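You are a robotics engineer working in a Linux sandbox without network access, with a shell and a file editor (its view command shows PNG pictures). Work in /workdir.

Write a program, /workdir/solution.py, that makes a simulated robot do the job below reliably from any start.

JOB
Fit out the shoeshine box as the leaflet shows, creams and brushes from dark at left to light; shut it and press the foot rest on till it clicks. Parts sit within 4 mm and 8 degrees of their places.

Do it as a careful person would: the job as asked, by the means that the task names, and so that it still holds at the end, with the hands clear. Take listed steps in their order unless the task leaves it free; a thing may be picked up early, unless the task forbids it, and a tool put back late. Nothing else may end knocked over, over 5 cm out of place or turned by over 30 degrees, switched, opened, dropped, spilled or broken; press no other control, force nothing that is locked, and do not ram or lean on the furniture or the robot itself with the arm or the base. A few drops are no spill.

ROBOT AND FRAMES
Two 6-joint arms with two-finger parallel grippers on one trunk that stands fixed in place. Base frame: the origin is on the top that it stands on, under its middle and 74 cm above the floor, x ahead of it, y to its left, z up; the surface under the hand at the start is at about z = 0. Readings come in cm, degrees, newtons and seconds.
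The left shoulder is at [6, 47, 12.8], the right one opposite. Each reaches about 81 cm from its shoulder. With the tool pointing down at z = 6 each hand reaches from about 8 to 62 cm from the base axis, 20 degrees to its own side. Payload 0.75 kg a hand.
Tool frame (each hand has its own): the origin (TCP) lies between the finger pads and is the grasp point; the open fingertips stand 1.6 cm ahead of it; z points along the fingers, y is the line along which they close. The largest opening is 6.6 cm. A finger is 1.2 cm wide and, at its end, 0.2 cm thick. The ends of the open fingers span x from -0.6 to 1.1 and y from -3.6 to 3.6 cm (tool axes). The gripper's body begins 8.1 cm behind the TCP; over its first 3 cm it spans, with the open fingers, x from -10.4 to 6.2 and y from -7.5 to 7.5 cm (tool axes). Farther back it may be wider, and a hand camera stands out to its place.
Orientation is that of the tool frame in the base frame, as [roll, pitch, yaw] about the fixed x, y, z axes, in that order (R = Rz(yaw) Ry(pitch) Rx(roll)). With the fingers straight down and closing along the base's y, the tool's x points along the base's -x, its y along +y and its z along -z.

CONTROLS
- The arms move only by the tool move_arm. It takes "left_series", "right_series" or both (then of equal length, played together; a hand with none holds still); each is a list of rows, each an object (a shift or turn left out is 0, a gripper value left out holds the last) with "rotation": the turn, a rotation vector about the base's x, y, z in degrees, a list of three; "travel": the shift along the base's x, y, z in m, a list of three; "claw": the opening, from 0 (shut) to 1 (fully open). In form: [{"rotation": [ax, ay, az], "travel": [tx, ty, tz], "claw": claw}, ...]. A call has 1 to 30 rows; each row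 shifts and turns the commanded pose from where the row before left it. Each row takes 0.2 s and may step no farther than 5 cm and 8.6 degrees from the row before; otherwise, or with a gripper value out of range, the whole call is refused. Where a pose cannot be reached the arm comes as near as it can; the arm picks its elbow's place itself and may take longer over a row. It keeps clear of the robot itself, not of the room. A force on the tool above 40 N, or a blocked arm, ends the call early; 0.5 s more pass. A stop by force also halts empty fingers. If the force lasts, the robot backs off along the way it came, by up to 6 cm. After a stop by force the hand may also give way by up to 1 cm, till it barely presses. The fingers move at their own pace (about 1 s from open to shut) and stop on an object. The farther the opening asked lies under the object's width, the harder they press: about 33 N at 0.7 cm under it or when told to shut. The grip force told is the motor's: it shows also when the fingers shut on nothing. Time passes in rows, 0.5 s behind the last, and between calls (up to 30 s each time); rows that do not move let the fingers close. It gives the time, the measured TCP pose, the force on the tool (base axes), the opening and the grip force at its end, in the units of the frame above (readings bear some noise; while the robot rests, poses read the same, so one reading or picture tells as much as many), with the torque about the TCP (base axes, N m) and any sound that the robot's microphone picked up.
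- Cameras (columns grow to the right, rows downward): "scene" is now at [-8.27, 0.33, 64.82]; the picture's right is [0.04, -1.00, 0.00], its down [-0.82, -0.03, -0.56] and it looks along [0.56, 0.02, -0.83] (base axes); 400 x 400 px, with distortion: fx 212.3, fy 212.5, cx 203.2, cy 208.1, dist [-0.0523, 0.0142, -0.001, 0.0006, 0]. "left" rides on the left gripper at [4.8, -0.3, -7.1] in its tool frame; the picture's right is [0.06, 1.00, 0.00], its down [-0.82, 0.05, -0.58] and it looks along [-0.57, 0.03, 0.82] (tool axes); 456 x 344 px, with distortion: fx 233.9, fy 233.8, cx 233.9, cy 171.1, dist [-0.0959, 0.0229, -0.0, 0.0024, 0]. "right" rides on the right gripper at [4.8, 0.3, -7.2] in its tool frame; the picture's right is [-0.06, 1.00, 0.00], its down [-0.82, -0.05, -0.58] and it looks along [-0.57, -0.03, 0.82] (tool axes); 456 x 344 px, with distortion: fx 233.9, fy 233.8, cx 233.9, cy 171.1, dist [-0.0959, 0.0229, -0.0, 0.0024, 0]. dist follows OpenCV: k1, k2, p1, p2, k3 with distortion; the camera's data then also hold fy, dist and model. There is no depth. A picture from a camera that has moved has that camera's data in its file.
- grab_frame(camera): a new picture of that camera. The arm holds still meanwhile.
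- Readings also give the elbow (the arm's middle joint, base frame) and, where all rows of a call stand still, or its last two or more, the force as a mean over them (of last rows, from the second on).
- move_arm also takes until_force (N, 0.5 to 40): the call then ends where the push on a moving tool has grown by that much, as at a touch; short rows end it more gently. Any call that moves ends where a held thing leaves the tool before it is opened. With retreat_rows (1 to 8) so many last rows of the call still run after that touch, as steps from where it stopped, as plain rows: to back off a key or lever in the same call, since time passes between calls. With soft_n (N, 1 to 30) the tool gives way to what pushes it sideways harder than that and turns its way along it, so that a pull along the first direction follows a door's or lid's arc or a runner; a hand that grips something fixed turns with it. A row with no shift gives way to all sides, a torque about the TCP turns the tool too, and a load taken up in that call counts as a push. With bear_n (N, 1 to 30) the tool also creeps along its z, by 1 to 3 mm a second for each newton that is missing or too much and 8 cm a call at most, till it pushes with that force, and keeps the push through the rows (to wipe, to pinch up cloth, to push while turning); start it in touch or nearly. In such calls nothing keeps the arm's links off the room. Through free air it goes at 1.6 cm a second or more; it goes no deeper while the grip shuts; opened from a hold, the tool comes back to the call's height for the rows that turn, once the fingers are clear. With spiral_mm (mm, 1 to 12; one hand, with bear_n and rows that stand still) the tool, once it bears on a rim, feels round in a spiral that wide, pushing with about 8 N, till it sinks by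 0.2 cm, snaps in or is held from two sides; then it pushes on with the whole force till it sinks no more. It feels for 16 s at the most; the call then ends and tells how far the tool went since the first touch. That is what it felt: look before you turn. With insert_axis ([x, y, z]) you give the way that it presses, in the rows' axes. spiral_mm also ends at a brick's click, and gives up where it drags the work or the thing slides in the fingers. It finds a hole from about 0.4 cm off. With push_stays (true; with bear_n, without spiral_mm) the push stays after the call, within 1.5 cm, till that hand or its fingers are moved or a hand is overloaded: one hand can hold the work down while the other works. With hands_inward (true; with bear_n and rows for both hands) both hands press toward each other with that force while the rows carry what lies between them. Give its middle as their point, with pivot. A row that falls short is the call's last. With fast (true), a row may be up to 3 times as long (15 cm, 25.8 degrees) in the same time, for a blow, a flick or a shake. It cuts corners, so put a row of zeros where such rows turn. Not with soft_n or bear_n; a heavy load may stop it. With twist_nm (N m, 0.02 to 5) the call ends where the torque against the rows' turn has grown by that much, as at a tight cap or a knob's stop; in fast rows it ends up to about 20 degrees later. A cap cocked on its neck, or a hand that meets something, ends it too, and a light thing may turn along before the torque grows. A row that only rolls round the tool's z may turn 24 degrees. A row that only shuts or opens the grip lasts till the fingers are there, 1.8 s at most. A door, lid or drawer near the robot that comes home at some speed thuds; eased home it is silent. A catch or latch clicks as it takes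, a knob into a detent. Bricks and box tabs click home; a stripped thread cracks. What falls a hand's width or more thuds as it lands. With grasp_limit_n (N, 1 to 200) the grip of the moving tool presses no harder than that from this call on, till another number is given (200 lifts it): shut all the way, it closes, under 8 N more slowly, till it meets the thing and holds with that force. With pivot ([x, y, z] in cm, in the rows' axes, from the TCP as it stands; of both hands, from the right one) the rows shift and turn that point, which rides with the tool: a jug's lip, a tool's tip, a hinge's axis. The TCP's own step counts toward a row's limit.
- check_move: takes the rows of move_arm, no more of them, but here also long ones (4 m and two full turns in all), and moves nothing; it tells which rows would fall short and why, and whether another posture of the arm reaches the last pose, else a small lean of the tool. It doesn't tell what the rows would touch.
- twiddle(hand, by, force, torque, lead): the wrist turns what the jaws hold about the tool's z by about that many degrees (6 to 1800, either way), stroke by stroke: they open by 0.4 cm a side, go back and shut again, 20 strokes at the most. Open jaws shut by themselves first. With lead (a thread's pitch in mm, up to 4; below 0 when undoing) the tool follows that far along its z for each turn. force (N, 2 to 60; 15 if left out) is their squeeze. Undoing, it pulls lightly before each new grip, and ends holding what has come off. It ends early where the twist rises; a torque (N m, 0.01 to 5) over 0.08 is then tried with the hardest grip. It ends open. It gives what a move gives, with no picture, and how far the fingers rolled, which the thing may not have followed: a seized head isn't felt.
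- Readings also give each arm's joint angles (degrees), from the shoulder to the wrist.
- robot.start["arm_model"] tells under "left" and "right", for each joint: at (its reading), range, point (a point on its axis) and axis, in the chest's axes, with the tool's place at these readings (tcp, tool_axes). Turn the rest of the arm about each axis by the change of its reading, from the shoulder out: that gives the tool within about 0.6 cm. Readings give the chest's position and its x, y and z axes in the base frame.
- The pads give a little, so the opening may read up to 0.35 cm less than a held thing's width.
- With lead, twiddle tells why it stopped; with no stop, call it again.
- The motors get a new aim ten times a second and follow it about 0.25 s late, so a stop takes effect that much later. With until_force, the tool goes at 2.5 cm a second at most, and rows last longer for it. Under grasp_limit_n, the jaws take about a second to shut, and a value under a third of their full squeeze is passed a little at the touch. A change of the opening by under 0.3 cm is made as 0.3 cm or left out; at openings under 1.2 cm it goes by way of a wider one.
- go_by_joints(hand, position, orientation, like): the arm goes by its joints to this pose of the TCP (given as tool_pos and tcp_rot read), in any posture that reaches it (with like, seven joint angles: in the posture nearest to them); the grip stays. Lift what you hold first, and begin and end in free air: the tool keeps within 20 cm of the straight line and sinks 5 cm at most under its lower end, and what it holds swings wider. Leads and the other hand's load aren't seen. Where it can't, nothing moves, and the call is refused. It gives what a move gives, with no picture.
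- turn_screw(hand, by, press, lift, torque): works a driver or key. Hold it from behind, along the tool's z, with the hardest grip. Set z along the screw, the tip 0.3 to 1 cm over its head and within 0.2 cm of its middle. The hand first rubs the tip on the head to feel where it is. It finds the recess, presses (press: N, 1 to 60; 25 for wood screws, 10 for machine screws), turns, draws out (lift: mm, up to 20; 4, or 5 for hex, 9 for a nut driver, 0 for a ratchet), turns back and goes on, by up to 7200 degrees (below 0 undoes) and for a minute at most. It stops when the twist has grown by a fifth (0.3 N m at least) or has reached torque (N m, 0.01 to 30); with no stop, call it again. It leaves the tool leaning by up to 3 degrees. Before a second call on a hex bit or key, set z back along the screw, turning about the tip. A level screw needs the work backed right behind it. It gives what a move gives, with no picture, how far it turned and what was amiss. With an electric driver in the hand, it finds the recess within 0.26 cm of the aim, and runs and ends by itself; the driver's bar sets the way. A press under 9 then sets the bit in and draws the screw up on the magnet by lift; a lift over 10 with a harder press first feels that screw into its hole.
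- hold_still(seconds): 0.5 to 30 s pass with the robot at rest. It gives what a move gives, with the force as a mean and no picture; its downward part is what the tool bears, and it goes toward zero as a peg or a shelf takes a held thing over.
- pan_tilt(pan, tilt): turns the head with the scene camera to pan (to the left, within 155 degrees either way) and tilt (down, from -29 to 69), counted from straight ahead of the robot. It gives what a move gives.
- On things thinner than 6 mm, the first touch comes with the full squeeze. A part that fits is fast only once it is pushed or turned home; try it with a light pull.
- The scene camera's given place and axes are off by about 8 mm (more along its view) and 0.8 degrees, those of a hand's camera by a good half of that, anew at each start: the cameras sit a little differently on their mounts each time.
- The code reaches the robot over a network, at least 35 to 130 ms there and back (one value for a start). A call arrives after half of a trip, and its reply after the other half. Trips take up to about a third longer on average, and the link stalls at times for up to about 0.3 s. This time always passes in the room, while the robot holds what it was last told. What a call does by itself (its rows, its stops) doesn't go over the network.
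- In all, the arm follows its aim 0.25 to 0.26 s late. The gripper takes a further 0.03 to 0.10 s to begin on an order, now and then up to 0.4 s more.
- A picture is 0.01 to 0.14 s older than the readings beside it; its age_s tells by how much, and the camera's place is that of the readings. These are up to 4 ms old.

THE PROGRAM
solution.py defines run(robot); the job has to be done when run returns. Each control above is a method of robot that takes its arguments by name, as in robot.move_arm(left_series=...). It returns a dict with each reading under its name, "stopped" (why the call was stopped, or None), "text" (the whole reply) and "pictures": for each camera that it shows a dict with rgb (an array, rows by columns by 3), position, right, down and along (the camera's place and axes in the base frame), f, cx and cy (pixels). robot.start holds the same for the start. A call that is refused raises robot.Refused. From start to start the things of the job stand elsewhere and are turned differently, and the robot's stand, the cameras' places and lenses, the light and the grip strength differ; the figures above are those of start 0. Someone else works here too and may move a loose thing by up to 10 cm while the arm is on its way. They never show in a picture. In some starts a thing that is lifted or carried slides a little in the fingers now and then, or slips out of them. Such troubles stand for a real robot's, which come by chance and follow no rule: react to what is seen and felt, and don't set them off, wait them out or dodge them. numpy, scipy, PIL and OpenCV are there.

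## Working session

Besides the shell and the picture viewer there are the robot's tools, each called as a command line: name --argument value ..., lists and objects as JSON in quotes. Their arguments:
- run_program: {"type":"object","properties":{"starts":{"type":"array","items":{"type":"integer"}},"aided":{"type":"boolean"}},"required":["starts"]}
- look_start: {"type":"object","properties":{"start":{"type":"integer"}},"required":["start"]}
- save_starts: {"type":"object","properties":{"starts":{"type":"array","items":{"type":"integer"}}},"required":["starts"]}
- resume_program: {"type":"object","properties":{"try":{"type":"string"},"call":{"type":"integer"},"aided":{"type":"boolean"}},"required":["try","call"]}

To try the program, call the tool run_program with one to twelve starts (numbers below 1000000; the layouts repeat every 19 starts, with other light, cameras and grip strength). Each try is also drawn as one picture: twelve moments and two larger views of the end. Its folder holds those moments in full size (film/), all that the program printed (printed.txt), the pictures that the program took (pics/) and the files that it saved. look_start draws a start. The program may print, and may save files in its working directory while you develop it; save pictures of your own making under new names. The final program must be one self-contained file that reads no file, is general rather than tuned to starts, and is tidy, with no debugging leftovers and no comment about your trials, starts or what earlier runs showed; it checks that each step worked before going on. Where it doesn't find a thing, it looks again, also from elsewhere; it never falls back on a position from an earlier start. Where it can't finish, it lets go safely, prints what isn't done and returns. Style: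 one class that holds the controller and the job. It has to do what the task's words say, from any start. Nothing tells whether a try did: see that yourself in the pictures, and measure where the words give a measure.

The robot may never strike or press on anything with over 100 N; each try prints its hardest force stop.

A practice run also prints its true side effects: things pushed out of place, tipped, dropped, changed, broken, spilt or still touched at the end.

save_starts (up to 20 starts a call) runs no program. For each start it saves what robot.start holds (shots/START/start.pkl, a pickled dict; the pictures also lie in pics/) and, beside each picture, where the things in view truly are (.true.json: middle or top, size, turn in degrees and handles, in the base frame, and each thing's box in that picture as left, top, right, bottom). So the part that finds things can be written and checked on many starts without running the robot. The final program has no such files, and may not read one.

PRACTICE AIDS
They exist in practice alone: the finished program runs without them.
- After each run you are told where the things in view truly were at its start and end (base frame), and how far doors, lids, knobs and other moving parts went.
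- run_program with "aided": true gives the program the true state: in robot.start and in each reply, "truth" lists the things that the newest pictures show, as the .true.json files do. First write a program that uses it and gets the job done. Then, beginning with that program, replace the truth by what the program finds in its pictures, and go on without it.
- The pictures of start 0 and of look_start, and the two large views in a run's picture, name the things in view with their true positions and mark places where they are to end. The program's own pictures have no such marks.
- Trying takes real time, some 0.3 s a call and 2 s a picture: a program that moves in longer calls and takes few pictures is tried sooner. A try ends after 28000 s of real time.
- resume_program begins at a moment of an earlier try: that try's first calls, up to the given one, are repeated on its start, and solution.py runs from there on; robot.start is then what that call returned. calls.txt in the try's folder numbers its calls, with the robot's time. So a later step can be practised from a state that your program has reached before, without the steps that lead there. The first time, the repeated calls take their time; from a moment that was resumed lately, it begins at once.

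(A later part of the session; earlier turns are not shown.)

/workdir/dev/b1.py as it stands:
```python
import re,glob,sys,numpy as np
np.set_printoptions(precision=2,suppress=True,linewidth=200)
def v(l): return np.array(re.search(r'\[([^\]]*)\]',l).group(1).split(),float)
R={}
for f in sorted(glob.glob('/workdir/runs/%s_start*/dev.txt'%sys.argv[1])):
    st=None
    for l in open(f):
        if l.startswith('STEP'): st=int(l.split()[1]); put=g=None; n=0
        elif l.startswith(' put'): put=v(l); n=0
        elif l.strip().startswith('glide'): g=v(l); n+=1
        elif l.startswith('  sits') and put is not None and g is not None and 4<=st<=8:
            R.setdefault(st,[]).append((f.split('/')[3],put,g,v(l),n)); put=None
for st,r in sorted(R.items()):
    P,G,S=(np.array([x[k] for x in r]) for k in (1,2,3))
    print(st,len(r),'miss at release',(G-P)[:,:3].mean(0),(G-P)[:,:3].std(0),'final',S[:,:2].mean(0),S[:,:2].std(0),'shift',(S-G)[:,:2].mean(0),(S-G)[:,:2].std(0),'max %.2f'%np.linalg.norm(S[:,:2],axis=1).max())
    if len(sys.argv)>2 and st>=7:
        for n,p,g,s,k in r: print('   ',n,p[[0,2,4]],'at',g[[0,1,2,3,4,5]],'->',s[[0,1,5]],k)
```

```bash
cd /workdir && cat src/g_move.py
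```

```text
    # ---------------------------------------------------------------- moving

    def take_in(self, arm, reply):
        """Note a move's readings; a move that ended early leaves the commanded poses in doubt."""
        stopped, short = reply["stopped"], "out of reach" in reply["text"]
        for each in self.arms:
            self.note(each, tool_reading(reply, each.name))
            each.width = reply[each.name + "_gripper_width"]
            if stopped or short and each is arm:
                each.command, each.side, each.adrift = each.reading + each.lead * (not stopped), np.zeros(6), True
        self.clicked |= "snap" in reply["text"] or "click" in reply["text"]
        for each in self.arms:
            if each.held and each.width < 0.4 * each.grip_width:
                thing, each.held = each.held, None
                self.forget(thing)
                raise RuntimeError(f"the {thing.kind} has slipped out of the fingers")
        return stopped or short

    def anchor(self, arm):
        """In free air, make the commanded pose known by giving it outright; the wrist has to stay bent down."""
        command = np.clip(arm.reading, LOWEST, HIGHEST)
        tool = links(arm, command)[2]
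        for _ in range(3):
            reply = self.robot.go_by_joints(
                hand=arm.name, position=tool[:3, 3].tolist(), like=np.insert(command, 2, 0).tolist(),
                orientation=Rotation.from_matrix(tool[:3, :3]).as_euler("xyz", degrees=True).tolist())
            arm.command, arm.adrift = command, reply[arm.name + "_joint angles"][5] < 0
            self.take_in(arm, reply)
            arm.lead, arm.side = np.clip(command - arm.reading, -1.5, 1.5), np.zeros(6)
            if not arm.adrift:
                return

    def send(self, arm, commands):
        """Play commanded joint angles as rows of shifts and turns."""
        rows, before = [], links(arm, arm.command)[2]
        for T in links(arm, np.clip(commands, LOWEST - 5, HIGHEST + 3))[2]:
            travel, rotation = T[:3, 3] - before[:3, 3], twist(T @ inv(before))[3:]
            count = int(max(norm(travel) / 4.8, norm(rotation) / 8.4)) + 1
            rows += [{"travel": (travel / count / 100).tolist(), "rotation": (rotation / count).tolist()}] * count
            before = T
        arm.command = solve(arm, before)
        for first in range(0, len(rows), 30):
            reply = self.robot.move_arm(**{arm.name + "_series": rows[first:first + 30]})
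            if self.take_in(arm, reply):
                raise RuntimeError(f"the {arm.name} arm was stopped: {reply['stopped'] or 'out of reach'}")

    def set_opening(self, arm, width):
        if width == 0 or abs(width - arm.width) > 0.2:
            self.take_in(arm, self.robot.move_arm(**{arm.name + "_series": [{"claw": min(width / WIDEST, 1.0)}]}))

    def drive(self, arm, path, pace):
        """Follow true joint angles, leading each joint by its friction and its sag."""
        tools = links(arm, path)[2]
        turns = Rotation.from_matrix(tools[1:, :3, :3] @ np.swapaxes(tools[:-1, :3, :3], 1, 2)).magnitude()
        efforts = np.maximum(norm(np.diff(tools[:, :3, 3], axis=0)), np.degrees(turns) / 1.8) / pace
        time = np.linspace(0, 1, int(efforts.sum()) + 3)[1:]
        path = resample(path, efforts, time - 0.05 * np.sin(2 * np.pi * time))
        path = path - self.offsets(arm, path)
        commands, still, far = [], arm.reading, norm(path[-1] - arm.reading) > 5
        for q in path:
            moves = np.abs(q - still) > 0.1
            arm.side, still = np.where(moves, np.sign(q - still), arm.side), np.where(moves, q, still)
            commands.append(q + arm.lead + arm.side * PLAY)
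        self.send(arm, commands + commands[-1:] * int(far))
        error = twist(inv(tools[-1]) @ arm.pose)
        if (norm(error[:3]) > 2.5 or norm(error[3:]) > 5) and not arm.adrift:
            arm.adrift = True
            raise RuntimeError(f"the {arm.name} arm is held back")
        arm.lead = np.clip(arm.lead + (1 if far else 0.7) * (path[-1] - arm.reading), -3, 3)

    def straight_path(self, arm, target):
        """The joint angles on the tool's straight way to a pose, or None."""
        rotation, travel = twist(target @ inv(arm.pose))[3:], target[:3, 3] - arm.pose[:3, 3]
        shares = np.linspace(0, 1, 12)[:, None]
        turns = Rotation.from_rotvec(shares * rotation, degrees=True).as_matrix()
        path = solve(arm, pose(turns @ arm.pose[:3, :3], arm.pose[:3, 3] + shares * travel))
        return path if in_range(path, path[0]).all() and np.abs(np.diff(path, axis=0)).max() < 20 else None

    def glide(self, arm, target, pace=1.0):
        path = self.straight_path(arm, target)
        if path is None:
            raise RuntimeError(f"the {arm.name} arm cannot move straight there")
        self.drive(arm, path, pace)

    def settle(self, arm, target):
        """Come down onto a pose; a miss is learnt and made good by coming down the same way again."""
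        self.glide(arm, target)
        for allowed in (0.13, 0.14, 0.15, 0.17, 0.19, 0.22, 0.26, 0.3):
            if norm((target - arm.pose)[:3, 3] * (1, 1, 0.35)) < allowed:
                return
            lead = arm.lead
            self.glide(arm, shifted(target, 1.2 * Z))
            arm.lead = lead
            self.glide(arm, target)

    def lift(self, arm, height):
        """Raise a hand straight up, as far as the arm can."""
        for share in (1, 0.8, 0.6, 0.4, 0.2):
            path = self.straight_path(arm, shifted(arm.pose, share * height * Z))
            if path is not None:
                return self.drive(arm, path, 1.0)

    def nudge(self, arm, step):
        """Shift the commanded pose a little; a reversal of the waist needs an extra push."""
        across = turn(2, arm.angles[0])[:, 1]
        if abs(step @ across) > 0.04:
            step = step + 0.2 * across * (np.sign(step @ across) - arm.side[0])
        shares = np.linspace(0, 1, int(norm(step) / 0.55) + 2)[1:, None]
        commands = solve(arm, shifted(links(arm, arm.command)[2], shares * step))
        arm.side = np.clip(arm.side + (commands[-1] - arm.command) / PLAY, -1, 1)
        self.send(arm, commands)

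    def wiggle(self, arm, target, twirl):
        """Move the held part a little toward a tool pose in a fading circle, which frees the joints.

        On the way it is turned to and fro about the vertical by twirl degrees."""
        foot, aim = (apply(T, arm.held.local[:3, 3])[0] for T in (arm.pose, target))
        goal = shifted(at(yaw=twist(target @ inv(arm.pose))[5]) @ shifted(arm.pose, -foot), aim)
        goal[:2, 3] = 0.7 * goal[:2, 3] + 0.3 * arm.pose[:2, 3]
        step = solve(arm, goal) - arm.angles - arm.side * PLAY
        turning = solve(arm, shifted(at(yaw=twirl) @ shifted(arm.pose, -foot), foot)) - arm.angles
        rates = (solve(arm, shifted(arm.pose, 0.1 * np.array([X, Y]))) - arm.angles).T @ (10, 10j)
        time = np.arange(1, 17)[:, None] / 16
        swing = (0.15 * (1 - time) * rates + (1.6 - 0.6 * time) * PLAY * rates / np.abs(rates)) * (time < 1)
        self.send(arm, arm.command + step * np.minimum(2.5 * time, 1) + turning * np.sin(2 * np.pi * time)
                  + (swing * np.exp(6.4j * np.pi * time)).real)
        arm.side = np.zeros(6)

    def load(self, arm):
        """The balls of the fingers and of what they hold, in the tool frame."""
        balls = finger_balls(arm.width)[::2]
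        if arm.held:
            points = outline(arm.held.body)
            balls = np.r_[balls, np.c_[apply(arm.held.local, points[:, :3]), points[:, 3]]]
        return balls

    def obstacles(self, arm, *without):
        """What an arm has to keep clear of when it travels."""
        return self.bodies(arm.held, *without) + self.arm_bodies(arm.other)

    def route_to(self, arm, goal):
        """A way to true joint angles that lifts the arm as far as it needs, or None."""
        lifts = np.outer((0, 5, 11, 19, 32), np.eye(6)[1])
        routes = [(arm.angles, arm.angles - a, goal - b, goal) for a in lifts for b in lifts]
        away = np.r_[PARKED[:3], (arm.angles + goal)[3:] / 2]
        detours = [(arm.angles, arm.angles - a, away, goal - b, goal) for a in lifts[::2] for b in lifts[::2]]
        for choices in (routes, detours):
            if (route := best_route(arm, np.array(choices), self.load(arm), self.obstacles(arm))) is not None:
                return route
        return None

    def travel(self, arm, goal):
        route = self.route_to(arm, goal)
        if route is None:
            self.draw_back(arm)
            route = self.route_to(arm, goal)
        if route is None:
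            raise RuntimeError(f"no free way for the {arm.name} arm")
        lengths = norm(np.diff(route, axis=0) * LEVERS)
        self.drive(arm, resample(route, lengths, np.linspace(0, 1, 120)), 3.0)

    def park(self, arm):
        goal = PARKED + np.clip(arm.angles, -60, 60) * (0, 0, 0, 0.5, 0, 1)
        if norm((goal - arm.angles)[:3]) > 8:
            self.travel(arm, goal)
        if arm.adrift:
            self.anchor(arm)

    def raise_arms(self):
        for arm in self.arms:
            for goal in (np.r_[arm.angles[0], PARKED[1:3], arm.angles[3:]], PARKED):
                self.drive(arm, np.linspace(arm.angles, goal, 20), 3.0)

    def draw_back(self, arm):
        """Get a hand out of close quarters by the straight ways that leave it most room."""
        for _ in range(3):
            obstacles, load, best = self.obstacles(arm), self.load(arm), (0.0, None)
            balls = np.r_[load, PALM_BALLS]
            now = clearance(obstacles, arm.pose, balls, 4)
            for way in unit(np.array([Z, -arm.pose[:3, 2], Z - arm.pose[:3, 2], Z - X, Z + Y, Z - Y])):
                path = self.straight_path(arm, shifted(arm.pose, 5 * way))
                if now < 2.5 and path is not None:
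                    upper, fore, tool = links(arm, path)
                    room = np.minimum(clearance(obstacles, tool, balls, 4), arm_clearance(obstacles, upper, fore) + 1)
                    gain = room[-1] - room[0] + 0.3 * way[2] - 5 * max(min(room[0], 0.5) - room.min() - 0.1, 0)
                    best = max(best, (gain, path), key=lambda option: option[0])
            if best[1] is None:
                return
            self.drive(arm, best[1], 1.0)

    def opening_for(self, tool, width, obstacles):
        """The widest useful opening around a part that leaves the fingers some room."""
        spares = np.array([2.0, 1.5, 1.1, 0.8, 0.5])
        openings = np.clip(width + spares, 1.25, WIDEST)
        room = clearance(obstacles[2:], tool, finger_balls(openings), 2)
        return openings[np.argmax(np.minimum(spares / 2, room) + 0.01 * spares)]
```

```bash
cd /workdir && cat src/b_model.py | sed -n 1,260p
```

```text
# ------------------------------------------------------------ solid models

(BLUE, TABLE, WOOD, PALE, BLACK, BROWN, WHITE, CREAM, GREY, RED, ORANGE, BRASS,
 CARD, HOLE, ROBOT) = range(15)
UNKNOWN = -1
BOARD_TOP = 0.9


def solid(corners, colour, form="hull", step=0.4):
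    """A convex body: its planes, and samples of its edges with both face normals."""
    corners = np.array(corners, float)
    hull = ConvexHull(corners)
    planes, face = np.unique(np.round(hull.equations, 5) + 0.0, axis=0, return_inverse=True)
    normals, samples = planes[face.ravel(), :3], []
    for i, (triangle, neighbours) in enumerate(zip(hull.simplices, hull.neighbors)):
        for k, j in enumerate(neighbours):
            if j > i and normals[i] @ normals[j] < 0.9999:
                a, b = corners[np.delete(triangle, k)]
                count = max(1, round(norm(b - a) / step))
                samples += [(a + (b - a) * (n + 0.5) / count, unit(b - a), normals[i], normals[j])
                            for n in range(count)]
    low, high = corners.min(0), corners.max(0)
    return SimpleNamespace(planes=planes, samples=np.array(samples), colour=colour, form=form,
                           triangles=corners[hull.simplices], normals=normals,
                           centre=(low + high) / 2, half=(high - low) / 2,
                           radius=norm(corners - (low + high) / 2).max())


def span(a):
    return (-a, a) if np.isscalar(a) else a


def spots(xs, ys, zs):
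    return [(x, y, z) for x in xs for y in ys for z in zs]


def block(x, y, z, colour, step=0.4):
    return solid(spots(span(x), span(y), span(z)), colour, "block", step)


def drum(radius, z, colour, x=0.0, y=0.0, bevels=(0.0, 0.0)):
    low, high = bevels
    rings = [(radius - low, z[0]), (radius, z[0] + low), (radius, z[1] - high), (radius - high, z[1])]
    corners = [(x + r * np.cos(a), y + r * np.sin(a), h)
               for a in np.radians(range(0, 360, 15)) for r, h in rings]
    return solid(corners, colour, "drum")


def shape(solids, painted=()):
    """A rigid body of several solids; painted ones are seen but have no bulk."""
    low = np.min([s.centre - s.half for s in solids], 0)
    high = np.max([s.centre + s.half for s in solids], 0)
    seen = [*solids, *painted]
    return SimpleNamespace(solids=solids, seen=seen, samples=np.vstack([s.samples for s in seen]),
                           corners=np.unique(np.vstack([s.triangles for s in solids]).reshape(-1, 3), axis=0),
                           centre=(low + high) / 2, half=(high - low) / 2)


def ribs(x, y, z, along):
    """The two ribs of a groove for a divider that runs along x or y."""
    sides = (np.array([-0.85, -0.35]), np.array([0.35, 0.85]))
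    if along == "x":
        return [block(x, y + side, z, PALE) for side in sides]
    return [block(x + side, y, z, PALE) for side in sides]


def box_shape():
    z, rib = (0.8, 7.4), (0.8, 4.8)
    return shape(
        [block(8.4, 12.9, (0, 0.8), WOOD), block((-8.4, -7.5), 12.9, z, WOOD),
         block((7.5, 8.4), 12.9, z, WOOD), block(7.5, (-12.9, -12), z, WOOD),
         block(7.5, (12, 12.9), z, WOOD), block(2.8, (-15.9, -12.9), (0, 4), WOOD),
         block(5.5, (12.9, 16.5), (0, 3), WOOD),
         *ribs(0, (-12, -11.3), rib, "y"), *ribs(0, (11.3, 12), rib, "y"),
         *ribs((6.8, 7.5), 0, rib, "x"), *ribs((-7.5, -6.8), 4, rib, "x"),
         *ribs((-7.5, -6.8), -4, rib, "x")],
        [block(1.6, (-15.15, -14.55), (3.9, 4.01), HOLE),
         *(drum(0.65, (2.9, 3.01), HOLE, x, 14.9) for x in (-3.2, 3.2))])


def jar_shape(colour):
    return shape([drum(2.29, (0, 0.9), colour, bevels=(0.12, 0)), drum(2.32, (0.9, 3.0), PALE),
                  drum(2.29, (3.0, 3.7), colour), drum(2.35, (3.7, 5.2), colour, bevels=(0, 0.1))])


def brush_shape(colour, bristles):
    bulges = 0.45 * unit(np.array(spots(*[(-1, 0, 1)] * 3)))
    back = (np.array(spots((-1.55, 1.55), (-4.55, 4.55), (2.22, 2.95)))[:, None] + bulges).reshape(-1, 3)
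    return shape([solid(back, colour, "block"), block(1.63, 4.7, (0, 1.77), bristles)])


def foot_shape():
    outline = ((1.2, -5.65), (1.76, -5.1), (2.55, 2.4), (1.94, 4.56), (0.63, 5.65))
    plate = [(s * x, y, z) for s in (-1, 1) for x, y in outline for z in (1.6, 2.1)]
    return shape([block(2, (-3.6, 3.35), (0, 1.6), GREY), solid(plate, GREY),
                  block(1.9, (-2.25, -1.75), (2.1, 2.7), GREY)])


def horn_shape():
    outline = ((1.5, 0), (1.5, 2.9), (0.89, 9.9), (0.38, 10.5))
    return shape([solid([(s * x, y, z) for s in (-1, 1) for y in (-0.2, 0.2)
                         for x, z in outline], RED)])


def leaflet_shape():
    sheet = apply(pose(turn(1, -28), (8.7, 0, 0.2)),
                  np.array([(x, y, z) for x in span(0.2) for y in span(21) for z in (0, 29.7)]))
    struts = [[(x, y + d, z) for x, z in ((8.5, 0.3), (-7.5, 0.3), (-1.8, 19.5)) for d in (-0.15, 0.15)]
              for y in (-12.5, 12.5)]
    return shape([solid(sheet, CARD, "slab", step=1), block(9.65, 21, (0, 0.3), CARD, step=1),
                  *(solid(strut, CARD, step=1) for strut in struts)])


def divider_stand(at_y):
    return shape([block(x, (y - 0.5, y + 0.5), (0, 1.1), PALE)
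                  for x in ((-1.02, -0.35), (0.35, 1.02)) for y in (-at_y, at_y)])


SHAPES = {
    "table": shape([block((-12, 69), 72, (-3, 0), TABLE, step=50)]),
    "board": shape([block(16.5, 43, (0, BOARD_TOP), BLUE, step=1)]),
    "leaflet": leaflet_shape(),
    "box": box_shape(),
    "lid": shape([block(8.4, 12.9, (0.55, 1.25), WOOD), block(7.4, 11.9, (0, 0.55), WOOD),
                  block(2, 3.45, (1.25, 4.45), WOOD),
                  *(drum(0.37, (4.45, 5.5), BRASS, 0, y, (0, 0.1)) for y in (-2, 2))]),
    "long divider": shape([block(0.3, 11.9, (0, 4), PALE), *ribs((0.3, 1), 0, (0, 3.9), "x"),
                           *ribs((-1, -0.3), 4, (0, 3.9), "x"),
                           *ribs((-1, -0.3), -4, (0, 3.9), "x")]),
    "short divider": shape([block(0.3, 3.5, (0, 4), PALE)]),
    "black cream": jar_shape(BLACK),
    "brown cream": jar_shape(BROWN),
    "white cream": jar_shape(WHITE),
    "black brush": brush_shape(BLACK, BLACK),
    "cream brush": brush_shape(CREAM, PALE),
    "foot rest": foot_shape(),
    "dauber": shape([drum(0.6, (0, 6.2), ORANGE), drum(1.24, (6.23, 7.52), ORANGE),
                     drum(1.19, (7.52, 9.1), GREY, bevels=(0, 0.22))]),
    "shoe horn": horn_shape(),
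}
STANDS = {
    "long divider": divider_stand(9.5),
    "short divider": divider_stand(2.5),
    "dauber": shape([drum(1.3, (0, 2), PALE)]),
    "shoe horn": shape([block(2.3, 1, (0, 2.1), PALE)]),
}
# Room that is left alone: over the board while things on it are unknown, and the table beside it.
OVER_BOARD = shape([block(16.5, 43, (0, 11.5), UNKNOWN, step=50)])
BESIDE_BOARD = shape([block(25, y, (0, 7), UNKNOWN, step=50) for y in ((-80, -49), (49, 80))])

# Sections of a finger: z, the range in x, and the range in y from its tip's pad outward.
FINGER = np.array([(1.6, -0.11, 0.89, 0.0, 0.15), (-4.4, -2.3, 2.1, 0.62, 2.75),
                   (-8.1, -2.3, 2.1, 0.3, 2.2)])
PINCH = np.array([0.35, 0, 1.1])  # the middle of the fingers' hold, in the tool frame
TIP = np.array([0.39, 0, 1.6])
WIDEST = 6.61
PALM = (((-2, 2), (-7.5, 7.5), (-10.3, -8.1)), ((-10.4, -2), (-2.4, 2.4), (-13, -8.3)),
        ((2, 6.2), (-1.6, 1.6), (-11, -8.3)), ((-3, 3), (-3, 3), (-22, -10.3)))
UPPER_ARM = (((-2.3, 2.3), (-3, 3), (5, 32.3)), ((1, 8.2), (-5, 5), (27.7, 32.3)))
FOREARM = (((0, 30), (-2.7, 2.7), (-2.5, 2.5)), ((-1.5, 7), (-5.2, 5.2), (-1.6, 1.6)))


@lru_cache(maxsize=256)
def fingers_shape(width, grown=0.0, sections=3):
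    """The fingers at an opening, in the tool frame."""
    sections = FINGER[:sections] + grown * np.array([1, -1, 1, -1, 1])
    fingers = [solid([(x, side * (width / 2 + y), z) for z, *s in sections for x in s[:2] for y in s[2:]],
                     ROBOT, step=0.25) for side in (-1, 1)]
    knuckles = [block((0, 2.75), side * (width / 2 + np.array([1, 4.5])), (-7, -4.05), ROBOT) for side in (-1, 1)]
    return shape(fingers, knuckles if grown else ())


@lru_cache(maxsize=16)
def link_shape(blocks, grown=0.0):
    return shape([block(*(np.add(side, (-grown, grown)) for side in sides), ROBOT, step=50)
                  for sides in blocks])


def filling(blocks):
    """Balls (x, y, z, radius) that fill some blocks, with small ones along their edges."""
    balls = []
    for sides in blocks:
        low, high = np.array(sides, float).T
        radius = (high - low).min() / 2
        axes = [np.linspace(a + radius, b - radius, max(2, int((b - a) / radius / 1.3 + 0.3)))
                if b - a > 2.6 * radius else [(a + b) / 2] for a, b in zip(low, high)]
        balls += [(*centre, 1.1 * radius) for centre in spots(*axes)]
        core = block(*np.add(sides, (0.6, -0.6)), ROBOT, step=3)
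        balls += [(*centre, 0.8) for centre in core.samples[:, 0]]
    return np.array(balls)


def finger_filling():
    """Balls along the finger on the +y side, its pad at y = 0."""
    balls = []
    for z in (1.5, 1.1, 0.6, 0.1, -0.5, -1.1, -1.8, -2.6, -3.5, -4.4, -5.6, -7):
        x0, x1, y0, y1 = (np.interp(-z, -FINGER[:, 0], column) for column in FINGER[:, 1:].T)
        radius = (y1 - y0) / 2
        balls += [(x, y0 + radius, z, radius) for x in np.linspace(x0 + radius, x1 - radius, 3)]
        balls += [(x, y1 - 0.08, z, 0.08) for x in (x0 + 0.08, x1 - 0.08)]
    return np.array(balls)


FINGER_BALLS, PALM_BALLS = finger_filling(), filling(PALM)
UPPER_BALLS, FORE_BALLS = filling(UPPER_ARM), filling(FOREARM)


def finger_balls(width):
    """The balls of both fingers, one set for each opening given."""
    finger = FINGER_BALLS + np.asarray(width)[..., None, None] * (0, 0.5, 0, 0)
    return np.concatenate([finger, finger * (1, -1, 1, 1)], -2)


def outline(body, count=120):
    """Some points on a body's edges, as balls of no size."""
    points = body.samples[::max(1, len(body.samples) // count), 0]
    return np.c_[points, np.zeros(len(points))]


def distance(body, points):
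    """Signed distance of points from a solid; for a hull, a lower bound of it."""
    if body.form in ("hull", "slab"):
        d = points @ body.planes[:, :3].T + body.planes[:, 3]
    else:
        d = np.abs(points - body.centre) - body.half
    if body.form == "hull":
        return d.max(-1)
    if body.form == "drum":
        d = np.c_[norm(points[:, :2] - body.centre[:2]) - body.half[0], d[:, 2]]
    return norm(np.maximum(d, 0)) + np.minimum(d.max(-1), 0)


def clearance(obstacles, poses, balls, limit):
    """For each pose, the room (up to limit) between its balls and a list of (shape, pose)."""
    centres = apply(poses, balls[..., :3])
    points = centres.reshape(-1, 3)
    radii = np.broadcast_to(balls[..., 3], centres.shape[:-1]).ravel()
    room = np.full(len(points), float(limit))
    columns, reach = np.ascontiguousarray(points.T), radii + limit
    for body, T in obstacles:
        centre, half = apply(T, body.centre)[0], np.abs(T[:3, :3]) @ body.half
        near = np.nonzero(np.abs(columns[2] - centre[2]) < half[2] + reach)[0]
        for k in (1, 0):
            near = near[np.abs(columns[k, near] - centre[k]) < half[k] + reach[near]]
        local, size, far = (points[near] - T[:3, 3]) @ T[:3, :3], radii[near], reach[near]
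        for part in body.solids if len(near) else ():
            k = part.half.argmin()
            close = np.nonzero(np.abs(local[:, k] - part.centre[k]) < part.half[k] + far)[0]
            gap = distance(part, local[close]) - size[close]
            room[near[close]] = np.minimum(room[near[close]], gap)
    return room.reshape(centres.shape[:-1]).min(-1)


def gap_between(obstacles, body, poses, limit):
    """For each pose of a body, the room between it and the obstacles, from all the edges of both."""
    points = np.vstack([apply(T, other.samples[:, 0]) for other, T in obstacles])
    return np.minimum(clearance(obstacles, poses, outline(body, len(body.samples)), limit),
                      clearance([(body, at())], inv(poses), np.c_[points, np.zeros(len(points))], limit))
```

```bash
cd /workdir && python3 dev/b1.py '0[23][1567]' v | cut -c1-150
```

```text
4 44 miss at release [ 0.01 -0.01  0.13] [0.05 0.06 0.15] final [ 0.   -0.01] [0.07 0.08] shift [-0.01 -0.  ] [0.04 0.05] max 0.21
5 43 miss at release [ 0.01 -0.01  0.14] [0.07 0.06 0.12] final [0.03 0.02] [0.08 0.06] shift [0.02 0.03] [0.05 0.05] max 0.19
6 43 miss at release [ 0.02 -0.    0.16] [0.07 0.06 0.12] final [ 0.06 -0.03] [0.07 0.07] shift [ 0.04 -0.03] [0.04 0.04] max 0.21
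7 43 miss at release [-0.01  0.    0.17] [0.06 0.06 0.11] final [-0.02  0.11] [0.08 0.11] shift [-0.14  0.11] [0.07 0.1 ] max 0.42
    021_start48 [ 0.12  0.71 -6.  ] at [ 0.17 -0.03  0.81 -0.09 -5.77 -0.3 ] -> [-0.04  0.18 -2.02] 6
    021_start49 [ 0.12  1.11 -6.  ] at [ 0.1  -0.01  1.2  -0.07 -6.2   0.26] -> [-0.13 -0.03 -0.8 ] 4
    021_start50 [ 0.12  0.71 -6.  ] at [ 0.12 -0.05  0.98 -0.02 -6.25 -0.05] -> [-0.02  0.06 -0.87] 6
    021_start51 [ 0.12  1.11 -0.  ] at [   0.09    0.08    1.53   10.04    0.46 -179.47] -> [   0.03    0.12 -178.24] 4
    021_start52 [ 0.12  0.71 -6.  ] at [ 0.09 -0.05  0.8  -0.1  -6.09  0.2 ] -> [-0.03  0.14 -0.77] 4
    021_start53 [ 0.12  0.71 -0.  ] at [  0.07  -0.06   0.93  -9.79  -0.21 179.63] -> [ -0.09  -0.01 179.42] 4
    021_start54 [ 0.12  1.11 -0.  ] at [   0.23   -0.01    1.44   10.02    0.55 -179.69] -> [  0.06   0.27 178.76] 4
    021_start55 [ 0.18  1.21 -0.  ] at [  0.13   0.02   1.41 -13.78  -0.72 179.05] -> [  0.09   0.17 179.43] 4
    025_start56 [ 0.12  0.71 -6.  ] at [ 0.2  -0.04  0.85 -0.05 -6.38  0.18] -> [ 0.02 -0.01 -1.11] 4
    025_start57 [ 0.12  1.11 -0.  ] at [  -0.01   -0.02    1.23    9.34    0.15 -179.69] -> [  -0.15    0.   -179.41] 10
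    025_start58 [ 0.12  0.71 -6.  ] at [ 0.12 -0.15  0.82 -0.33 -6.1   0.19] -> [-0.08  0.02 -1.02] 4
    025_start59 [ 0.12  1.11 -0.  ] at [ -0.     0.1    1.38  -9.03  -0.17 179.55] -> [ -0.     0.08 179.97] 14
    025_start60 [ 0.12  1.11 -6.  ] at [ 0.14 -0.08  1.3   0.   -6.07 -0.03] -> [ 0.04 -0.06  1.01] 8
    025_start61 [ 0.18  1.21 -9.  ] at [ 0.17 -0.    1.31  0.03 -9.1   0.12] -> [-0.11  0.01 -0.47] 4
    025_start62 [ 0.18  1.21 -0.  ] at [  0.15  -0.09   1.42 -14.44   0.21 179.38] -> [ -0.03   0.02 179.63] 6
    025_start63 [ 0.12  0.71 -6.  ] at [ 0.14 -0.05  0.91  0.21 -6.23 -0.02] -> [-0.08 -0.01 -1.3 ] 4
    025_start64 [ 0.12  0.71 -0.  ] at [   0.07    0.06    0.76    9.8     0.22 -179.62] -> [ -0.05   0.1  179.11] 6
    025_start65 [ 0.12  0.71 -6.  ] at [ 0.05  0.09  0.84 -0.04 -5.98  0.09] -> [-0.07  0.24 -1.01] 4
    026_start66 [ 0.12  0.71 -6.  ] at [ 0.11  0.03  0.79  0.03 -6.16  0.36] -> [-0.04  0.08 -0.62] 4
    026_start67 [ 0.12  0.71 -6.  ] at [ 0.03 -0.03  0.67 -0.16 -5.69  0.14] -> [-0.07  0.15  0.2 ] 6
    026_start68 [ 0.12  0.71 -6.  ] at [ 0.07  0.02  0.76 -0.01 -6.05 -0.03] -> [-0.11  0.2  -0.94] 6
    026_start69 [ 0.12  0.71 -6.  ] at [ 0.11  0.01  1.1   0.03 -6.03  0.15] -> [-0.02  0.15 -0.46] 8
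    026_start70 [ 0.12  0.71 -6.  ] at [ 0.1  -0.09  0.81 -0.38 -6.05 -0.22] -> [-0.03  0.16 -0.41] 4
    026_start71 [ 0.12  0.71 -6.  ] at [ 0.17 -0.    0.95 -0.03 -6.09 -0.07] -> [ 0.02  0.14 -1.05] 4
    026_start72 [ 0.18  1.21 -9.  ] at [ 0.13  0.02  1.37  0.04 -9.05  0.08] -> [ 0.12  0.03 -0.58] 8
    026_start73 [ 0.12  1.11 -6.  ] at [ 0.05  0.02  1.03  0.07 -6.03  0.16] -> [ 0.04  0.02 -0.43] 8
    027_start67 [ 0.12  0.71 -6.  ] at [ 0.19  0.03  0.91  0.09 -6.18  0.07] -> [-0.09  0.2  -2.33] 4
    027_start70 [ 0.18  1.21 -9.  ] at [ 0.15 -0.    1.41 -0.   -9.04 -0.2 ] -> [ 0.06  0.03 -0.62] 4
    027_start74 [ 0.18  1.21 -9.  ] at [ 0.2   0.03  1.37  0.04 -9.04  0.19] -> [0.08 0.04 0.54] 4
    027_start75 [ 0.12  0.71 -6.  ] at [ 0.2  -0.11  0.79 -0.35 -6.17  0.25] -> [ 0.   -0.05 -0.98] 4
    027_start77 [ 0.18  1.21 -9.  ] at [ 0.09 -0.01  1.42 -0.2  -9.09 -0.11] -> [ 0.04  0.08 -1.4 ] 6
    027_start78 [ 0.12  1.11 -6.  ] at [ 0.07  0.01  1.36  0.07 -5.98  0.21] -> [-0.12  0.02  0.78] 6
    027_start79 [ 0.12  0.71 -6.  ] at [ 0.08  0.11  0.88  0.3  -6.    0.02] -> [-0.1   0.25 -0.27] 10
    027_start80 [ 0.12  1.11 -6.  ] at [ 0.11  0.08  1.28  0.03 -5.98  0.09] -> [ 0.05  0.2  -0.09] 6
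    027_start81 [ 0.18  1.21 -9.  ] at [ 0.11 -0.1   1.23 -0.19 -8.8   0.22] -> [-0.05 -0.01  0.43] 12
    031_start70 [ 0.12  0.71 -6.  ] at [ 0.11  0.06  0.88  0.28 -6.4   0.06] -> [ 0.    0.29 -0.79] 4
    031_start76 [ 0.12  1.11 -6.  ] at [ 0.2   0.05  1.46  0.21 -6.4   0.04] -> [0.09 0.14 0.3 ] 8
    031_start77 [ 0.12  0.71 -6.  ] at [ 0.16 -0.03  0.95  0.23 -6.27 -0.35] -> [-0.12  0.4   2.04] 8
    031_start81 [ 0.12  0.71 -6.  ] at [ 0.09  0.11  1.    0.01 -5.97  0.4 ] -> [-0.06  0.42  0.36] 10
    031_start82 [ 0.12  0.71 -6.  ] at [ 0.16  0.04  0.97  0.31 -6.58 -0.15] -> [ 0.08  0.25 -0.86] 4
    031_start83 [ 0.18  1.21 -9.  ] at [ 0.32 -0.01  1.39  0.15 -9.06 -0.33] -> [0.29 0.04 0.27] 8
    031_start84 [ 0.12  0.71 -6.  ] at [ 0.12  0.04  0.95 -0.02 -5.93 -0.  ] -> [-0.04  0.06 -0.5 ] 6
    031_start85 [ 0.12  0.71 -6.  ] at [ 0.04  0.12  0.67  0.12 -5.6  -0.08] -> [-0.1   0.23 -0.88] 6
8 43 miss at release [ 0.01 -0.    0.18] [0.07 0.07 0.19] final [0.02 0.07] [0.09 0.11] shift [-0.13  0.08] [0.07 0.09] max 0.37
    021_start48 [ 0.12  0.71 -0.  ] at [   0.05   -0.02    0.68    8.95    0.1  -179.54] -> [  -0.     -0.01 -179.41] 4
    021_start49 [ 0.12  0.71 -0.  ] at [  0.18   0.04   1.23  -9.71   0.1  179.51] -> [   0.07    0.18 -179.7 ] 4
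    021_start50 [ 0.12  0.71 -6.  ] at [ 0.15 -0.05  1.29 -0.45 -6.29  0.2 ] -> [-0.    0.1   0.54] 4
    021_start51 [ 0.18  1.21 -0.  ] at [   0.29    0.05    2.14   14.34    0.35 -179.4 ] -> [  0.26  -0.23 178.55] 12
    021_start52 [ 0.12  0.71 -0.  ] at [   0.25    0.01    1.09   10.28   -0.57 -179.67] -> [   0.03    0.19 -179.15] 4
    021_start53 [ 0.12  0.71 -0.  ] at [ -0.01  -0.01   0.84  -9.32  -0.41 179.7 ] -> [ -0.18  -0.03 179.51] 8
    021_start54 [ 0.12  0.71 -0.  ] at [  0.08   0.02   0.93  -9.37   0.45 179.63] -> [  -0.05    0.14 -179.53] 4
    021_start55 [ 0.12  0.71 -0.  ] at [  0.07  -0.12   0.94  -9.72   0.23 179.67] -> [  -0.08   -0.04 -178.53] 6
    025_start56 [ 0.12  0.71 -6.  ] at [ 0.15 -0.1   0.9   0.02 -6.21 -0.22] -> [0.04 0.04 0.88] 4
    025_start57 [ 0.12  0.71 -0.  ] at [   0.18    0.05    0.97    9.8     0.19 -179.73] -> [   0.11    0.18 -178.87] 6
    025_start58 [ 0.12  0.71 -6.  ] at [ 0.15 -0.13  0.91 -0.27 -6.17  0.16] -> [ 0.13 -0.05  0.66] 4
    025_start59 [ 0.12  0.71 -0.  ] at [   0.18    0.03    1.05    9.65   -0.4  -179.56] -> [  -0.04    0.12 -179.16] 4
    025_start60 [ 0.12  0.71 -0.  ] at [   0.16   -0.08    1.07    9.67   -0.15 -179.73] -> [  -0.07   -0.01 -179.65] 8
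    025_start61 [ 0.12  0.71 -0.  ] at [   0.23    0.04    1.08   10.02   -0.33 -179.58] -> [   0.15    0.13 -179.47] 6
    025_start62 [ 0.12  0.71 -6.  ] at [ 0.14 -0.06  0.84 -0.19 -6.25  0.11] -> [ 0.02 -0.04  0.88] 6
    025_start63 [ 0.12  0.71 -0.  ] at [   0.06    0.13    0.63    9.04    0.13 -179.59] -> [  -0.04    0.19 -179.42] 10
    025_start64 [ 0.12  0.71 -0.  ] at [   0.09   -0.08    0.84   10.1    -0.42 -179.68] -> [  -0.02   -0.01 -179.02] 4
    025_start65 [ 0.18  1.21 -0.  ] at [   0.21    0.      1.37   14.22   -0.33 -179.31] -> [  0.18  -0.01 179.71] 4
    026_start66 [ 0.12  0.71 -6.  ] at [ 0.25  0.01  0.67  0.15 -6.06  0.35] -> [0.03 0.11 1.51] 6
    026_start67 [ 0.12  0.31 -6.  ] at [ 0.21 -0.02  0.35 -0.11 -5.98  0.17] -> [ 0.18 -0.08  0.95] 6
    026_start68 [ 0.12  0.71 -6.  ] at [ 0.12  0.07  0.64  0.   -6.1   0.01] -> [0.05 0.17 1.04] 4
    026_start69 [ 0.12  0.71 -6.  ] at [ 0.1   0.11  0.86 -0.02 -5.92 -0.06] -> [0.06 0.2  0.8 ] 10
    026_start70 [ 0.18  1.21 -9.  ] at [ 0.18 -0.03  1.32 -0.17 -9.    0.12] -> [0.03 0.07 0.56] 4
    026_start71 [ 0.12  0.71 -6.  ] at [ 0.18  0.07  0.75 -0.1  -6.16  0.21] -> [0.05 0.12 1.93] 8
    026_start72 [ 0.18  1.21 -9.  ] at [ 0.28 -0.06  1.49  0.02 -9.23  0.15] -> [ 0.1  -0.03 -0.78] 10
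    026_start73 [ 0.12  0.71 -6.  ] at [ 0.02 -0.    0.74 -0.2  -5.98  0.07] -> [-0.09  0.02  0.07] 12
    027_start67 [ 0.12  0.71 -6.  ] at [ 0.06 -0.08  0.85 -0.22 -6.45  0.02] -> [-0.03 -0.11  0.79] 4
    027_start70 [ 0.18  1.21 -9.  ] at [ 0.29 -0.03  1.38 -0.29 -9.1   0.13] -> [ 0.17  0.03 -0.44] 4
    027_start74 [ 0.18  1.21 -9.  ] at [ 0.15 -0.14  1.23 -0.11 -8.89  0.18] -> [-0.01  0.1   0.81] 8
    027_start75 [ 0.12  0.71 -6.  ] at [ 0.17 -0.04  0.91 -0.25 -6.1   0.18] -> [-0.11  0.21  1.29] 6
    027_start77 [ 0.12  1.11 -6.  ] at [ 0.14  0.1   1.05  0.21 -5.99 -0.04] -> [ 0.11  0.11 -0.37] 6
    027_start78 [ 0.12  0.71 -6.  ] at [-0.03  0.11  0.6   0.14 -5.71  0.  ] -> [-0.1   0.36  0.83] 12
    027_start79 [ 0.12  0.71 -6.  ] at [ 0.15  0.01  0.84 -0.16 -6.28  0.13] -> [0.   0.07 1.18] 4
    027_start80 [ 0.18  1.21 -9.  ] at [ 0.07  0.01  1.33  0.07 -8.88  0.01] -> [-0.09  0.   -0.96] 4
    027_start81 [ 0.12  0.71 -6.  ] at [ 0.17  0.08  0.87  0.06 -6.07 -0.02] -> [0.06 0.16 0.52] 10
    031_start70 [ 0.18  1.21 -9.  ] at [ 0.23  0.03  1.11 -0.09 -9.13  0.07] -> [-0.    0.17  1.03] 4
    031_start76 [ 0.12  0.71 -6.  ] at [ 0.2   0.11  0.87 -0.02 -6.34  0.23] -> [-0.04  0.2   1.31] 4
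    031_start77 [ 0.12  0.71 -6.  ] at [ 0.08 -0.02  1.12 -0.42 -6.23 -0.08] -> [-0.04  0.08 -0.2 ] 4
    031_start81 [ 0.12  0.71 -6.  ] at [ 0.03 -0.01  0.86  0.02 -6.12 -0.08] -> [-0.06  0.19  0.5 ] 4
    031_start82 [ 0.12  0.71 -6.  ] at [ 0.17 -0.06  0.79 -0.22 -6.04  0.12] -> [-0.05 -0.01  0.47] 10
    031_start83 [ 0.12  0.71 -6.  ] at [ 0.09 -0.11  1.01 -0.3  -5.8  -0.14] -> [ 0.07 -0.08 -0.37] 8
    031_start84 [ 0.18  1.21 -9.  ] at [ 0.09  0.02  1.37  0.02 -8.7   0.06] -> [ 0.02  0.09 -0.35] 6
    031_start85 [ 0.12  0.71 -6.  ] at [ 0.24  0.05  0.95 -0.04 -6.12  0.12] -> [0.05 0.22 1.4 ] 8
```

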